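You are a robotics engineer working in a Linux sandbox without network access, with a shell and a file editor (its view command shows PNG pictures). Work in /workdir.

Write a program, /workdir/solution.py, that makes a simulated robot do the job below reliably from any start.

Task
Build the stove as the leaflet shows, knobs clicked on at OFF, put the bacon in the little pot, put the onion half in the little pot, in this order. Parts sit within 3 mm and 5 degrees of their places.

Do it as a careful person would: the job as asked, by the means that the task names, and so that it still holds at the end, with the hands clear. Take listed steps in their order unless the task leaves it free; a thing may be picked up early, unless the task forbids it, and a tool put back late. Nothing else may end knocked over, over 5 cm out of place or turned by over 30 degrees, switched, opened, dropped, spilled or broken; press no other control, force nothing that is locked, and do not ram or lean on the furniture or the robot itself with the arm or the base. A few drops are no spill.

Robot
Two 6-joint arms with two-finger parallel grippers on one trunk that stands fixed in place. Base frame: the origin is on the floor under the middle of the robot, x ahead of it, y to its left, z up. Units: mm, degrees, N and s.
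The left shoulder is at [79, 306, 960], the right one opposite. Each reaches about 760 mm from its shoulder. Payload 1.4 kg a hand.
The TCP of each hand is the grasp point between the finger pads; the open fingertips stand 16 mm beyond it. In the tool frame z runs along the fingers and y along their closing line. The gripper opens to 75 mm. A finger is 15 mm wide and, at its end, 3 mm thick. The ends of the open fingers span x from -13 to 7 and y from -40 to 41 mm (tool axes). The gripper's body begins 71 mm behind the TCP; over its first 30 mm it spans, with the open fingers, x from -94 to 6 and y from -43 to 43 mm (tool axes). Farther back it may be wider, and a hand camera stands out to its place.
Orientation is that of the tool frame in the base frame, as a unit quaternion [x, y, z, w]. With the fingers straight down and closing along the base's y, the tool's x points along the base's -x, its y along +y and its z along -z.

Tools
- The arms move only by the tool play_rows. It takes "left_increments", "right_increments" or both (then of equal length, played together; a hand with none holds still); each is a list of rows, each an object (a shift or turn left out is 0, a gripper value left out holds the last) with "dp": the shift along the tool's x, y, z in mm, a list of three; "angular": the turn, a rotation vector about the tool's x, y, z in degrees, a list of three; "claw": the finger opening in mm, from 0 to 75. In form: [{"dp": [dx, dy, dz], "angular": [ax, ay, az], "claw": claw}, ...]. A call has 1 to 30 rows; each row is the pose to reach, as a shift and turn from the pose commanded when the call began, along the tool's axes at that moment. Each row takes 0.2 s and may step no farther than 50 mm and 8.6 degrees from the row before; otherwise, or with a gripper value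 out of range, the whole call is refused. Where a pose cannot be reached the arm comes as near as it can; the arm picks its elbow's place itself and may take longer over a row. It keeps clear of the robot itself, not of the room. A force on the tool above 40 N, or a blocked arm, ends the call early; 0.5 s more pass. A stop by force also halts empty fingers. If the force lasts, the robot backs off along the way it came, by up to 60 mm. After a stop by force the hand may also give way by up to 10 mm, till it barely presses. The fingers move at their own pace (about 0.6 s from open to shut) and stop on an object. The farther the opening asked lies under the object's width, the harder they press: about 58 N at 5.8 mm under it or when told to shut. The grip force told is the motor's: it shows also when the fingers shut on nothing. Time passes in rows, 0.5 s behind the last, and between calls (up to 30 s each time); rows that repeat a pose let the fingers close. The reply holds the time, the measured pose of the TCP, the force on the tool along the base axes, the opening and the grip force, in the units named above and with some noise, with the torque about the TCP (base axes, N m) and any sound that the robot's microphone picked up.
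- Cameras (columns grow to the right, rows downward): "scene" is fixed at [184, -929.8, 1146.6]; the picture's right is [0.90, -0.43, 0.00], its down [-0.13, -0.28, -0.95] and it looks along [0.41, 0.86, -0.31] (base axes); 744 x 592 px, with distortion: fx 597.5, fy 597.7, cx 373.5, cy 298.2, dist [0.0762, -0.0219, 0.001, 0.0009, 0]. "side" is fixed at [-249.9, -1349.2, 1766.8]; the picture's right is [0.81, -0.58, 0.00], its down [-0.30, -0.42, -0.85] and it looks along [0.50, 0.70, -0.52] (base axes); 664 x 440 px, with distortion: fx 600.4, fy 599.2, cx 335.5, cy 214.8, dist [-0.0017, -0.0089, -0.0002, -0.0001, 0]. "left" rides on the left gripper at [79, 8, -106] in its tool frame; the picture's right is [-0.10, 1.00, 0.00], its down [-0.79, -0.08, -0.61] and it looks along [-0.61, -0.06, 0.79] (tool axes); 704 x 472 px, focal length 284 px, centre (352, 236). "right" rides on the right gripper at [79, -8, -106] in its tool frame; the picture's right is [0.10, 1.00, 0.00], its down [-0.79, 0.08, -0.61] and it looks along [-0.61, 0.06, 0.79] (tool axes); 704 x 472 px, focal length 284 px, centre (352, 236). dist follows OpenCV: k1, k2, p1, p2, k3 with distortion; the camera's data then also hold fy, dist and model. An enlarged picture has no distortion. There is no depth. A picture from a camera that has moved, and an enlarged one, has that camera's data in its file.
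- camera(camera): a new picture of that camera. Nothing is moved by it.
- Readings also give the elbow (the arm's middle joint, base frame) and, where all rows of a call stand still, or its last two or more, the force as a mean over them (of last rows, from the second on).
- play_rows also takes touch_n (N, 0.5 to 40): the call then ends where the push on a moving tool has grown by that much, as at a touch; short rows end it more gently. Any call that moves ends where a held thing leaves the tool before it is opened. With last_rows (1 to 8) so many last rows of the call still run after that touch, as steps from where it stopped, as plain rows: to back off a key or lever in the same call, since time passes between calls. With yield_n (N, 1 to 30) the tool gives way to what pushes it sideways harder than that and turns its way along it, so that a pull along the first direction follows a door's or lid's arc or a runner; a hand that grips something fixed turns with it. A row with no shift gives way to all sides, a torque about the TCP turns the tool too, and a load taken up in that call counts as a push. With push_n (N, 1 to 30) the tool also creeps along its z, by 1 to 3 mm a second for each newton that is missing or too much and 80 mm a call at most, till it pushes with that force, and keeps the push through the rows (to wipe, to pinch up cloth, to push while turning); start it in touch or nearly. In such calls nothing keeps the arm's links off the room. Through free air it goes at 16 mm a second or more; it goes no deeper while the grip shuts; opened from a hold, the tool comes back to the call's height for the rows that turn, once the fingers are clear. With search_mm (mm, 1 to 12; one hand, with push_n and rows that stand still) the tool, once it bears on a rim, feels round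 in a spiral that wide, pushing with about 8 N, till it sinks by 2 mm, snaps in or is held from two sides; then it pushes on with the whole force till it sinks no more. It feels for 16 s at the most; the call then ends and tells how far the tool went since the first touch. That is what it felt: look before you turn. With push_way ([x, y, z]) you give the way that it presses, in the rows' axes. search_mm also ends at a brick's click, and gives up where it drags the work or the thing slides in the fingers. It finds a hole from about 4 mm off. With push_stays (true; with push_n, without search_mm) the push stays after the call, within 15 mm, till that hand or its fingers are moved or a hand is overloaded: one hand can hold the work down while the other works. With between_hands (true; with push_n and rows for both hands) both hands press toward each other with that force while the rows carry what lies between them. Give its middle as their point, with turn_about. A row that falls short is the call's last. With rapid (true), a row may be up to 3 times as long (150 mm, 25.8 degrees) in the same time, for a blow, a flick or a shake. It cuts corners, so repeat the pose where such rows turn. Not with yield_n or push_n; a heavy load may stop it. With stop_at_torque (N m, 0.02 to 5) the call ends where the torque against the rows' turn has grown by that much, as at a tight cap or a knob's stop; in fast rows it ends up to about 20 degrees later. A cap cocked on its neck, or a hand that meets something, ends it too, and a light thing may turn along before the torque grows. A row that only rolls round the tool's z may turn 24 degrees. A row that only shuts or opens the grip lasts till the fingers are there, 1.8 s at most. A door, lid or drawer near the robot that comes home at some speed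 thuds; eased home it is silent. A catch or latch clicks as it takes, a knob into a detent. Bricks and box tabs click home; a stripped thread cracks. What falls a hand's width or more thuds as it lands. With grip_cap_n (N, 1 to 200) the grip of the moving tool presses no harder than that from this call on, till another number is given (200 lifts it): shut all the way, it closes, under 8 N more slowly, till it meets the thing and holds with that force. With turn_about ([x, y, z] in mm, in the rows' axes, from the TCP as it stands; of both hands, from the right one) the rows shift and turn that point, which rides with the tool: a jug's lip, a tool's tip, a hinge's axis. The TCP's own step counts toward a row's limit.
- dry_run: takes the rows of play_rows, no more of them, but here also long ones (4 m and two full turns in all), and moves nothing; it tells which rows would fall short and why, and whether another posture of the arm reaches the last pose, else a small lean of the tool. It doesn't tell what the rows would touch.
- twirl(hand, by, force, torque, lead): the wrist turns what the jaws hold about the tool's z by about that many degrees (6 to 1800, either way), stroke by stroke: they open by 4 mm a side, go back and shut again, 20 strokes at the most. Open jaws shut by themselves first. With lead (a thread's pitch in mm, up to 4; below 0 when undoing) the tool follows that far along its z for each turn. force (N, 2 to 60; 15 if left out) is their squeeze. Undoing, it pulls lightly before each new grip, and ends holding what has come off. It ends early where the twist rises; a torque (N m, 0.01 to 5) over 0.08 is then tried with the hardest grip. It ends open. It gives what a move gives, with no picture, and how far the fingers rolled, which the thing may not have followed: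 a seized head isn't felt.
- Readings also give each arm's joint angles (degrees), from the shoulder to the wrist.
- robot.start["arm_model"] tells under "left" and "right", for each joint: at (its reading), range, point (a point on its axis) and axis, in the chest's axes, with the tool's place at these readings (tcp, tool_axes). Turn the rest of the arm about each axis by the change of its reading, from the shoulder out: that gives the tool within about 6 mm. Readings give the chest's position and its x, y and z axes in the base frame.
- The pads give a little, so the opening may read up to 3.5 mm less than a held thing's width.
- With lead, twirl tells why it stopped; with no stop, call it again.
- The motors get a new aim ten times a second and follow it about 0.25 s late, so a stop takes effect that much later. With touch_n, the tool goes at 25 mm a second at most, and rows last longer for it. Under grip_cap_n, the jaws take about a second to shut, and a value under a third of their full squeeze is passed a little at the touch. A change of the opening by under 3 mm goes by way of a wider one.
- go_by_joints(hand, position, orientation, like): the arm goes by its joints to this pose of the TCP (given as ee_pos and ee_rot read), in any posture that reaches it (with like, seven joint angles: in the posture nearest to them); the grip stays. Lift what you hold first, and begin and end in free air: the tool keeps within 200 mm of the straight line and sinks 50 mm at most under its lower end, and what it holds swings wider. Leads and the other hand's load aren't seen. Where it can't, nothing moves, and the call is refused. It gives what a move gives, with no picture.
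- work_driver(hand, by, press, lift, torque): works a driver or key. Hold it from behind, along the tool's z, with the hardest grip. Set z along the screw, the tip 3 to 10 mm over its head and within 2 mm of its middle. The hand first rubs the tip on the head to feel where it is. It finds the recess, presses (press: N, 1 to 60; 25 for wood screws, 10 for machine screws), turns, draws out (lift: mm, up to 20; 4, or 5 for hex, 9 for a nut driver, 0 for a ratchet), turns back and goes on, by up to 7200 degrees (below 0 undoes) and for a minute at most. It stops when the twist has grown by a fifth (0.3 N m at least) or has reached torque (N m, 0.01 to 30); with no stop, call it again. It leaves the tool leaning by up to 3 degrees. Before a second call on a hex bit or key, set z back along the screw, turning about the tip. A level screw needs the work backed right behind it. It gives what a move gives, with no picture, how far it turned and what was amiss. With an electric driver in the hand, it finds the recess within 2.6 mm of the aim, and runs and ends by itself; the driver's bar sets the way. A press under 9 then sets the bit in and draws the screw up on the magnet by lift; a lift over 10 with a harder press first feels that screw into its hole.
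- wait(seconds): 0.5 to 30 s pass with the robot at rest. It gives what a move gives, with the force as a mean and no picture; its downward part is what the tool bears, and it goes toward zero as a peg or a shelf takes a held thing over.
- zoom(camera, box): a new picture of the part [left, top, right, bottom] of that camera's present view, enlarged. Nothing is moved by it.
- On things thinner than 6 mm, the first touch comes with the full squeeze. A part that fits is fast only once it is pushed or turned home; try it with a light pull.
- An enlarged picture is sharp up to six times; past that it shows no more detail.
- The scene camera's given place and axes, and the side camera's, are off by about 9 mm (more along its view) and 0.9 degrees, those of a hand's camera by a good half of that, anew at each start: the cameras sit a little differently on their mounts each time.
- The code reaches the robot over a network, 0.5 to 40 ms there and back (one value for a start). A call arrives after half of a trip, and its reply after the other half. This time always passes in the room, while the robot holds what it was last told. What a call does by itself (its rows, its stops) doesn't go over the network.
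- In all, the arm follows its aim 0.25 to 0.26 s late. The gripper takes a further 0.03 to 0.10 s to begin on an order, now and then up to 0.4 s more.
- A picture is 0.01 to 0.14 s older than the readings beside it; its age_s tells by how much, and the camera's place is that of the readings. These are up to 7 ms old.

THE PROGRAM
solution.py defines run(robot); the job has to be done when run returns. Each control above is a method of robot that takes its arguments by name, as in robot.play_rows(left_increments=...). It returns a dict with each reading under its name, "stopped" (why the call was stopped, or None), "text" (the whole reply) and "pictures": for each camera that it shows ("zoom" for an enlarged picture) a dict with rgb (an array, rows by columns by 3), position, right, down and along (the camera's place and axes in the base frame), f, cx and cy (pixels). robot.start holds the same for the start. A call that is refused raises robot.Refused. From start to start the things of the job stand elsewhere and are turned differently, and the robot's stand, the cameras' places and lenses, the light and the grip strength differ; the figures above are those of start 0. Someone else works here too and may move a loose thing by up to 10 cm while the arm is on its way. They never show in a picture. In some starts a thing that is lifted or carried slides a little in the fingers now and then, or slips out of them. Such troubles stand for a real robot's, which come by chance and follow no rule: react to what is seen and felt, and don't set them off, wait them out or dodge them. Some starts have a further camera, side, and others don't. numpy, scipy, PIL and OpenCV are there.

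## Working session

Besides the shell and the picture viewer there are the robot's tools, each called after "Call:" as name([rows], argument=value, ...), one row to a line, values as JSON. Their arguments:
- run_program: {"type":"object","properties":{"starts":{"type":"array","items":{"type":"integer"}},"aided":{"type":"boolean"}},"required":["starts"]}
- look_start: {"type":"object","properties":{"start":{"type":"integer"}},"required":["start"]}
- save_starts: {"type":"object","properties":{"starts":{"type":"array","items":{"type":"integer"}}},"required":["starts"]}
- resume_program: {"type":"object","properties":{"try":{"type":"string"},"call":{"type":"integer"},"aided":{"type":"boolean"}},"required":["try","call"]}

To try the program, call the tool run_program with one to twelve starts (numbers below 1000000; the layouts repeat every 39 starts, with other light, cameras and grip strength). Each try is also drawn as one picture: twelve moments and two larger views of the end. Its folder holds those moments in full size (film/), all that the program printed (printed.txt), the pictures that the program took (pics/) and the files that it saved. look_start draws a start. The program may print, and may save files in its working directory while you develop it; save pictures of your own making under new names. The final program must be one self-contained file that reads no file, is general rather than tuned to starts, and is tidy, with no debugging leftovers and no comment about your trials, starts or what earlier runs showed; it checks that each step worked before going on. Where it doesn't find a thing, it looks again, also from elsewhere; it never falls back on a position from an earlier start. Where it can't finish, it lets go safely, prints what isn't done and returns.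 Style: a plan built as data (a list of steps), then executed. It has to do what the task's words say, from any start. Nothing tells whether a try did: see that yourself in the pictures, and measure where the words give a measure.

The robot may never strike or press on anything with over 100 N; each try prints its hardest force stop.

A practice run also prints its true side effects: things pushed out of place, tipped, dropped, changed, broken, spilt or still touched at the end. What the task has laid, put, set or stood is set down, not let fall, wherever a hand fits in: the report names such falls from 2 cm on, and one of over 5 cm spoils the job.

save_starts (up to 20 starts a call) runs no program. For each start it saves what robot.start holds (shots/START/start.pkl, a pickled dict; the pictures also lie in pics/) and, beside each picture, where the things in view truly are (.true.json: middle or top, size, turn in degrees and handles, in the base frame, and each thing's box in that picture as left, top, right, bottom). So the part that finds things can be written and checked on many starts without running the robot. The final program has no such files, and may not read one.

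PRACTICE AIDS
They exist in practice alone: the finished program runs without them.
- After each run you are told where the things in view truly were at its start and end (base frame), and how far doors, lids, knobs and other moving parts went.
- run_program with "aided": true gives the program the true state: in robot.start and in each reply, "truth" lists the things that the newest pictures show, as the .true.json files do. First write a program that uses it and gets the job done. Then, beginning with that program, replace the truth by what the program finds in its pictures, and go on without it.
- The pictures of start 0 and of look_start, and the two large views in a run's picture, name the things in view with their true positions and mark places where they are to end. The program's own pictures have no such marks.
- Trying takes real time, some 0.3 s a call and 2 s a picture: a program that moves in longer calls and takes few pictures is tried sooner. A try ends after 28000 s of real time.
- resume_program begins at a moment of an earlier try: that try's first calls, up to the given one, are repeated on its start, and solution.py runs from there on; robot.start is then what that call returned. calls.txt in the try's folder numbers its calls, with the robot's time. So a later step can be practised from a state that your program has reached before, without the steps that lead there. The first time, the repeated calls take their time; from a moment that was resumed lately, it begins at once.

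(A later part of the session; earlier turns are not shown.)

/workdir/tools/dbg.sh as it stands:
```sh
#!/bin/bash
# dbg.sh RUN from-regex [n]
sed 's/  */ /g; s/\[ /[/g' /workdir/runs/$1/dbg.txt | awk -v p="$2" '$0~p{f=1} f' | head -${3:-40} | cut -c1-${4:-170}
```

```bash
cd /workdir; cat src/25_things.py src/40_kinematics.py; cat dev/load.py
```

```text
# ---------------------------------------------------------------- the things of the job

# What the hand has to keep clear of: a rounded rectangle (or only its wall), solid from its top downward.
Block = namedtuple("Block", "frame top half radius wall", defaults=((0.0, 0.0), 0.0, 0.0))

# A way to hold a part: at which azimuths, how wide it is there, how high the fingertips stand on it, where the
# pads lie along and across the tool's azimuth, and how much farther along it for each degree of tilt.
Way = namedtuple("Way", "azimuths width tips outward aside per_tilt", defaults=(0.0, 0.0, 0.0))

# All tool poses round a part and their costs, by azimuth and variant, with each variant's width.
Holds = namedtuple("Holds", "poses costs widths")

# A kind of part. Its frame lies in the middle of its underside, and it looks the same after a turn by
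# period (0 if round). Its weight and the squeeze that it bears are in N.
Kind = namedtuple("Kind", "name shape blocks radius height period weight squeeze holds colours")

HOME = np.eye(4)
AZIMUTHS, ALL_ROUND = range(0, 360, 5), range(0, 360, 10)
TILTS = (-45, -36, -27, -19, -10, 0, 8, 16, 22, 28, 33, 37, 41, 44, 47, 50, 53)
STOVE_HEIGHT, STOVE_HALF = 52.0, (165.0, 105.0)
BURNERS, STEMS = ((-82.0, 28.0), (82.0, 28.0)), ((-45.0, -76.0), (45.0, -76.0))
BOARD_HALF, BOARD_HEIGHT, BOARD_WALL = (160.0, 130.0), 9.0, (10.0, 39.0)
POT_FLOOR, POT_FLOOR_RADIUS = 4.0, 55.8
FIRM, GENTLE = 200, 14


def holds(*ways, tilts=TILTS):
    poses, costs, widths = [], [], []
    for way, tilt in itertools.product(ways, tilts):
        for rank, tip in enumerate(way.tips):
            axes = pointing(0, tilt)
            height = tip + 5.5 * math.cos(math.radians(tilt)) + 6.0 * abs(math.sin(math.radians(tilt)))
            tool = pose(axes, [way.outward + way.per_tilt * tilt, way.aside, height] - 10.5 * axes[:, 2])
            poses.append([pose(rot_z(azimuth)) @ tool for azimuth in AZIMUTHS])
            costs.append(np.where(np.isin(AZIMUTHS, way.azimuths), 2.0 * rank + ((tilt - 10) / 22) ** 2, np.inf))
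            widths.append(way.width)
    return Holds(np.swapaxes(poses, 0, 1), np.transpose(costs), np.array(widths))


def circle(radius, height, count=12):
    angles = (np.arange(count) + 0.5) * 2 * math.pi / count
    return np.c_[radius * np.cos(angles), radius * np.sin(angles), np.full(count, height)]


def rectangle(x, y, height):
    """Points along the sides of a rectangle of these half lengths."""
    marks = np.linspace(-0.85, 0.85, 5)
    return np.array([(a * x, b * y, height) for k in marks for end in (-1, 1) for a, b in ((k, end), (end, k))])


def stove_shape():
    shape = Shape(5).box((-165, 165), (-104.8, 104.8), (-45, 0), radius=4, crease=0, foot=False)
    for x, y in BURNERS:
        shape.lathe([(0, 0, -1), (54.9, 0, 0.5), (54.9, 3.6, 0.3), (53.1, 4.9, 0), (0, 4.9, -1)], (x, y, 0), 3)
        shape.lathe([(0, 4.9, -1), (9.9, 4.9, 0), (9.9, 17, 0.5), (7.2, 19.2, 1), (0, 19.2, -1)], (x, y, 0), 1.5)
    for x, y in STEMS:
        shape.lathe([(0, 0, -1), (7.9, 0, 1), (7.9, 3, 1), (2.9, 3, -1), (2.9, 14.9, 0), (2, 16, 0), (0, 16, -1)],
                    (x, y, 0), 1.5)
    return shape


def board_shape():
    (x, y), (thickness, height) = BOARD_HALF, BOARD_WALL
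    return Shape(6).box((-x, x), (-y, y), (0, BOARD_HEIGHT)).box((x - thickness, x), (-y, y), (0, height), foot=False)


def knob_kind():
    shape = Shape(1.5).lathe([(0, 0, -1), (15.9, 0, 1), (15.9, 13.3, 0.5), (14.6, 15.7, 0.5), (0, 15.7, -1)])
    shape.box((-4.1, 4.1), (-15.2, 15.2), (13.7, 26.6), radius=1.2, crease=0.2, foot=False)
    pointer = [(-1.5, 2, 26.6), (1.5, 2, 26.6), (1.5, 14.3, 26.6), (-1.5, 14.3, 26.6)]
    for i in range(4):
        shape.line(pointer[i - 1], pointer[i], UP, UP, crease=2, spacing=1)
    return Kind("knob", shape, [Block(HOME, 27, radius=16)], 16, 27, 360, 0.2, FIRM, holds(Way(ALL_ROUND, 32, (4, 7))),
                [(circle(10, 13), "black brown"), (circle(27, 12), "not black")])


def base_kind():
    shape = Shape(2).lathe([(10.5, 0, -1), (29, 0, 0.5), (29, 11.15, 1), (16.35, 11.15, 0.7), (16.35, 16.1, 1),
                            (15, 18.2, 1), (10.5, 18.2, 1)])
    return Kind("alloy base", shape, [Block(HOME, 11, radius=28.5), Block(HOME, 18, radius=16.2)], 28.5, 18, 0, 0.6, FIRM,
                holds(Way(ALL_ROUND, 57, (3, 5))), [(circle(22, 11), "grey white"), (circle(39, 9), "not grey white")])


def ring_kind():
    shape = Shape(2).lathe([(17.3, 0, 0.5), (26.1, 0, 0.5), (26.1, 10.5, 0.5), (25.65, 11.25, 0.5), (18.15, 11.25, 1),
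                            (17.3, 10.1, 1)])
    return Kind("brass ring", shape, [Block(HOME, 12, radius=25.5)], 25.5, 12, 0, 0.8, FIRM,
                holds(Way(ALL_ROUND, 51, (3, 5))), [(circle(21, 9), "brass"), (circle(36, 8), "not brass")])


def cover_kind():
    shape = Shape(2).lathe([(0, 0, -1), (15, 0, 0), (15, 5.1, -1), (27.8, 5.1, 1), (27.8, 12.5, 0.5), (0, 14, -1)])
    return Kind("black cover", shape, [Block(HOME, 14, radius=28)], 28, 14, 0, 1.0, FIRM,
                holds(Way(ALL_ROUND, 56, (3, 5))), [(circle(21, 12), "black grey"), (circle(39, 10), "not black grey")])


def support_kind():
    shape, blocks = Shape(3).lathe([(56.6, 0, 0), (63.4, 0, 0), (63.4, 6.6, 0.2), (56.6, 6.6, 0.2)]), []
    diagonals = (45, 135, 225, 315)
    for angle in diagonals:
        upright = pose(rot_z(angle) @ rot_x(90))
        shape.prism([(56.9, 6.6), (62.9, 6.6), (62.9, 49.4), (56.9, 49.4)], -3.2, 3.2, upright, 0.5, 0)
        shape.prism([(31.3, 42.5), (57.9, 33.3), (57.9, 49.4), (31.3, 49.4)], -3.2, 3.2, upright, 0.5, 0)
        blocks.append(Block(pose(rot_z(angle)) @ shift(46.4), 50, (15.6, 3.2)))
    blocks.append(Block(HOME, 7, radius=59.1, wall=3.4))
    return Kind("pan support", shape, blocks, 62.5, 50, 90, 2.0, FIRM,
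                holds(Way(diagonals, 6.4, (31,), outward=-53), Way(diagonals, 6.4, (31,), outward=50)),
                [(circle(59, 4, 24), "black brown"), (circle(74, 4), "not black"), (circle(42, 4), "not black")])


def pot_kind():
    shape = Shape(2).lathe([(0, 0, -1), (53.2, 0, 0), (60, 12.6, 0), (60.2, 53.2, -1), (61.2, 53.7, 0), (61.2, 55.7, 0),
                            (60.2, 56.2, 0), (58.4, 55.2, 1.5), (56.7, 4, -1), (0, 4, -1)], spacing=4)
    blocks = [Block(HOME, 57, radius=59, wall=3.5), Block(HOME, POT_FLOOR, radius=59)]
    for angle in (0, 180):
        shape.box((58.6, 77.8), (-17.5, 17.5), (42.6, 50.5), frame=pose(rot_z(angle)), radius=2, crease=0)
        blocks.append(Block(pose(rot_z(angle)) @ shift(69), 50.5, (9, 17.4)))
    off_handles = [azimuth for azimuth in AZIMUTHS if abs(wrap(azimuth, 180)) <= 50]
    return Kind("little pot", shape, blocks, 61, 56, 180, 5.5, FIRM,
                holds(*[Way(off_handles, 3.5, (39,), -3.6, aside, 0.17) for aside in (-59.3, 59.3)], tilts=TILTS[4:]),
                [(circle(46, 54), "cream board grey"), (circle(59, 25, 24), "red")])


def bacon_kind(lying):
    """The piece of bacon, lying as this rotation turns it."""
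    x, y, height = np.abs(lying @ [38, 30, 27])
    shape = Shape(1.5)
    for layer in ((-13.2, 0.0), (0.0, 7.3), (7.3, 13.2)):
        shape.box((-18.6, 18.6), (-14.7, 14.7), layer, frame=pose(lying, UP * height / 2), radius=1.0, crease=0.4)
    tips = (height / 2 - 5, height - 11)
    return Kind("bacon", shape, [Block(HOME, height, (x / 2, y / 2))], math.hypot(x, y) / 2, height,
                180 if lying[2, 2] > 0.5 else 360, 0.3, GENTLE, holds(Way((0, 180), y, tips), Way((90, 270), x, tips)),
                [(circle(10, 22), "brown red black grey"), (circle(36, 14), "not brown red black grey")])


def onion_kind():
    dome = [(22 * math.cos(a), 4.5 + 23.7 * math.sin(a), 0) for a in np.radians(range(0, 90, 12))]
    shape = Shape(2).lathe([(0, 0, -1), (21, 0, 1), *dome, (3.5, 28.2, 1), (0, 28.2, -1)])
    return Kind("onion half", shape, [Block(HOME, 28, radius=22)], 22, 28, 0, 0.3, GENTLE,
                holds(Way(ALL_ROUND, 44, (2.5, 4.5))),
                [(circle(13, 15), "white cream grey"), (circle(33, 12), "not white cream grey")])


STOVE, BOARD = stove_shape(), board_shape()
STOVE_BLOCKS = [Block(HOME, 0, STOVE_HALF)] + [
    Block(shift(*at), top, radius=radius) for places, tiers in ((BURNERS, ((55, 5), (10, 19))), (STEMS, ((8, 3), (4, 16))))
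    for at in places for radius, top in tiers]
STOVE_COLOURS = [(rectangle(150, 92, 0), "white grey"), (rectangle(200, 140, 0), "not white")] + [
    (circle(38, 5, 6) + [*at, 0], "not board table") for at in BURNERS]
BOARD_BLOCKS = [Block(HOME, BOARD_HEIGHT, BOARD_HALF),
                Block(shift(BOARD_HALF[0] - BOARD_WALL[0] / 2), BOARD_WALL[1], (BOARD_WALL[0] / 2, BOARD_HALF[1]))]
BOARD_OUTLINE = np.array([(1, 1, 1), (-1, 1, 1), (-1, -1, 1), (1, -1, 1)]) * (*BOARD_HALF, BOARD_HEIGHT)
KNOB, BASE, RING, COVER, SUPPORT, POT, ONION = (
    make() for make in (knob_kind, base_kind, ring_kind, cover_kind, support_kind, pot_kind, onion_kind))
BACON, BACON_ON_SIDE, BACON_ON_END = (bacon_kind(lying) for lying in (np.eye(3), rot_x(90), rot_y(90)))
FOOD = (BACON.name, ONION.name)

# The parts on the table, each with its ways of lying and its number, the easiest to tell first.
PARTS = (((POT,), 1), ((RING,), 2), ((SUPPORT,), 2), ((BASE,), 2), ((COVER,), 2), ((KNOB,), 2), ((ONION,), 1),
         ((BACON, BACON_ON_SIDE, BACON_ON_END), 1))


# ---------------------------------------------------------------- the arm's geometry

SIDES = {"left": 1, "right": -1}
SHOULDER = np.array([60.0, 300.0, 960.0])
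SHOULDER_LINK, UPPER_ARM, FOREARM, WRIST_LINK, FOREARM_BEND = 20.0, 264.0, 252.24, 74.0, 103.76
WRIST_TO_TCP = np.array([44.0, 0.0, 166.3])
STRETCHED = FOREARM_BEND - 90
LOWEST = np.array([-145.0, -85.0, STRETCHED + 25, -85.0, 6.0, -115.0])
HIGHEST = np.array([170.0, 115.0, 165.0, 85.0, 174.0, 115.0])


def shoulder(side):
    return SHOULDER * [1, side, 1]


def chain(side, joints):
    """The tool's pose, and a point on each joint's axis with that axis."""
    swing = rot_z(-side * joints[0])
    points = [shoulder(side), shoulder(side) + swing[:, 0] * SHOULDER_LINK]
    points.append(points[1] + swing @ rot_y(joints[1])[:, 2] * UPPER_ARM)
    points.append(points[2] + swing @ rot_y(joints[1] + joints[2] - FOREARM_BEND)[:, 0] * FOREARM)
    pitched = swing @ rot_y(joints[1] + joints[2] + joints[3])
    points += [points[3] + pitched[:, 2] * WRIST_LINK] * 2
    rotation = pitched @ rot_x(-side * (joints[4] - 90)) @ rot_z(-side * joints[5])
    axes = [-side * UP, *[swing[:, 1]] * 3, -side * pitched[:, 0], -side * rotation[:, 2]]
    return pose(rotation, points[4] + rotation @ WRIST_TO_TCP), np.array(points), np.array(axes)


def forward(side, joints):
    return chain(side, joints)[0]


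def jacobian(side, joints, point):
    """How a point that rides with the tool shifts and turns for each degree of each joint."""
    _, points, axes = chain(side, joints)
    return np.c_[np.radians(np.cross(axes, point - points)), axes].T


def backward(side, tools):
    """Joint angles for one tool pose or an array of them. Out of reach, the elbow comes out below STRETCHED."""
    rotation = tools[..., :3, :3]
    wrist = tools[..., :3, 3] - rotation @ WRIST_TO_TCP - shoulder(side)
    swing = np.arctan2(wrist[..., 1], wrist[..., 0])
    cos, sin = np.cos(swing)[..., None], np.sin(swing)[..., None]
    out = cos * rotation[..., 0, :] + sin * rotation[..., 1, :]
    across = cos * rotation[..., 1, :] - sin * rotation[..., 0, :]
    pitch = np.arctan2(out[..., 2], rotation[..., 2, 2]) % (2 * math.pi)
    sway, roll = -np.arcsin(np.clip(across[..., 2], -1, 1)), np.arctan2(across[..., 0], across[..., 1])
    far = np.hypot(wrist[..., 0], wrist[..., 1]) - SHOULDER_LINK - WRIST_LINK * np.sin(pitch)
    high = wrist[..., 2] - WRIST_LINK * np.cos(pitch)
    bend = (far ** 2 + high ** 2 - UPPER_ARM ** 2 - FOREARM ** 2) / (2 * UPPER_ARM * FOREARM)
    elbow = np.arccos(np.clip(bend, -1, 1))
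    lift = np.arctan2(far, high) - np.arctan2(FOREARM * np.sin(elbow), UPPER_ARM + FOREARM * np.cos(elbow))
    joints = np.degrees(np.stack([-side * swing, lift, elbow, pitch - lift - elbow, -side * sway, -side * roll], -1))
    joints[..., 2] -= 100 * np.maximum(bend - 1, 0)
    return joints + [0, 0, STRETCHED, -STRETCHED, 90, 0]


def spare_travel(joints):
    """Degrees left to the nearest joint limit; below zero where a pose cannot be reached."""
    return np.minimum(joints - LOWEST, HIGHEST - joints).min(-1)


def weight_torques(side, joints):
    """Torques (N m) on the joints from the arm's own weight."""
    tool, points, axes = chain(side, joints)
    places = [points[1:3].mean(0), points[2:4].mean(0), points[3], points[4], carry(tool, [-44, 0, -120])]
    torques = np.zeros(6)
    for place, weight, last in zip(places, (11.8, 9.8, 3.9, 3.9, 8.8), (2, 3, 4, 5, 6)):
        torques[:last] += (axes[:last] * np.cross(UP, place - points[:last])).sum(1) * weight / 1000
    return torques


def load_torques(side, joints, point):
    """Torques (N m) on the joints from each newton that hangs at a point of the tool."""
    tool, points, axes = chain(side, joints)
    return (axes * np.cross(UP, carry(tool, point) - points)).sum(1) / 1000


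import glob,sys,pickle,time
sys.path[:0]=['/workdir/tools','/workdir/dev']
for _f in sorted(glob.glob('/workdir/src/*.py')):
    exec(compile(open(_f).read(),_f,'exec'))
np.set_printoptions(precision=2,suppress=True,linewidth=200)
from mont import mont
def draw(view,bodies,others=(),img=None,col=(0,255,0),k=1,r=1):
    im=cv2.resize(view.rgb[...,::-1],None,fx=k,fy=k,interpolation=cv2.INTER_CUBIC) if img is None else img
    rows=view.contour(bodies,others)
    for p in view.project(rows[:,:3]): cv2.circle(im,tuple(np.round(((p+.5)*k-.5)*16).astype(int)),int(16*r),col,-1,cv2.LINE_AA,4)
    return im
def crop(view,im,frame,rad,k=1,out=460):
    c=carry(inverse(view.frame),frame[:3,3]); p=view.pixels(c)*k; s=rad*view.f/c[2]*k
    M=np.array([[out/2/s,0,out/2-p[0]*out/2/s],[0,out/2/s,out/2-p[1]*out/2/s]])
    return cv2.warpAffine(im,M,(out,out),flags=cv2.INTER_AREA if s>out/2 else cv2.INTER_CUBIC)
exec(open('/workdir/dev/debug.py').read())
def getlog(run):
    L=pickle.load(open(glob.glob(f'/workdir/runs/{run}/log.pkl')[0],'rb'))
    return L
def logview(L,i):
    l=L['looks'][i]; p=dict(l['pic'],rgb=cv2.imdecode(l['pic']['rgb'],1)); v=View(p,l['frame']); v.blind=gripper_mask(v,l['frame']@inverse(l['mount']),l['width']); v.angles=l['angles']; v.index=i; v.l=l; return v
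class FakeRobot:
    def __init__(s,start): s.start=start
NAMES={'alloy ring base':BASE,'bacon':BACON,'black flame cover':COVER,'brass flame ring':RING,'little pot':POT,'onion half':ONION,'pan support':SUPPORT,'stove knob':KNOB}
def truth(s):
    from lay import things
    return things(s%39)
def survey_views(s,calibrated=True):
    L=getlog(f'009_start{s}'); cal=Calibration(); arms={h:Arm(FakeRobot(L['start']),h,cal) for h in SIDES}
    if calibrated:
        cal.state=L['state'].copy(); cal.covariance=L['cov'].copy(); cal.errors(1)[3]=0; cal.errors(-1)[3]=0
    V=[]
    for i,l in enumerate(L['looks']):
        v=logview(L,i); v.arm=arms[l['h']]; v.arm.place(v); V.append(v)
    return cal,arms,V
def replay_survey(run,n=14):
    """calibrate on the first n looks of a log; gives scene, views"""
    L=getlog(run); cal=Calibration(); arms={h:Arm(FakeRobot(L['start']),h,cal) for h in SIDES}; V=[]
    for i,l in enumerate(L['looks'][:n]):
        v=logview(L,i); v.arm=arms[l['h']]; v.arm.place(v); V.append(v)
    sc=Scene(cal); found=[(find_stove(v),v) for v in V[:4]]
    fit,v=max(found,key=lambda p:(p[0].score-.3)*p[0].count); cal.put_stove(fit.frame); cal.absorb(v,fit)
    for i in (4,5,6,0,1,2,3,11,12,13,7,8,9,10):
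        v=V[i]; cal.moved(v.arm.side,math.inf); v.arm.place(v); f=fit_stove(sc,v)
        if f.score>.5: cal.absorb(v,f)
    for s in (1,-1): cal.moved(s,math.inf)
    for v in V: v.arm.place(v)
    return sc,V
```

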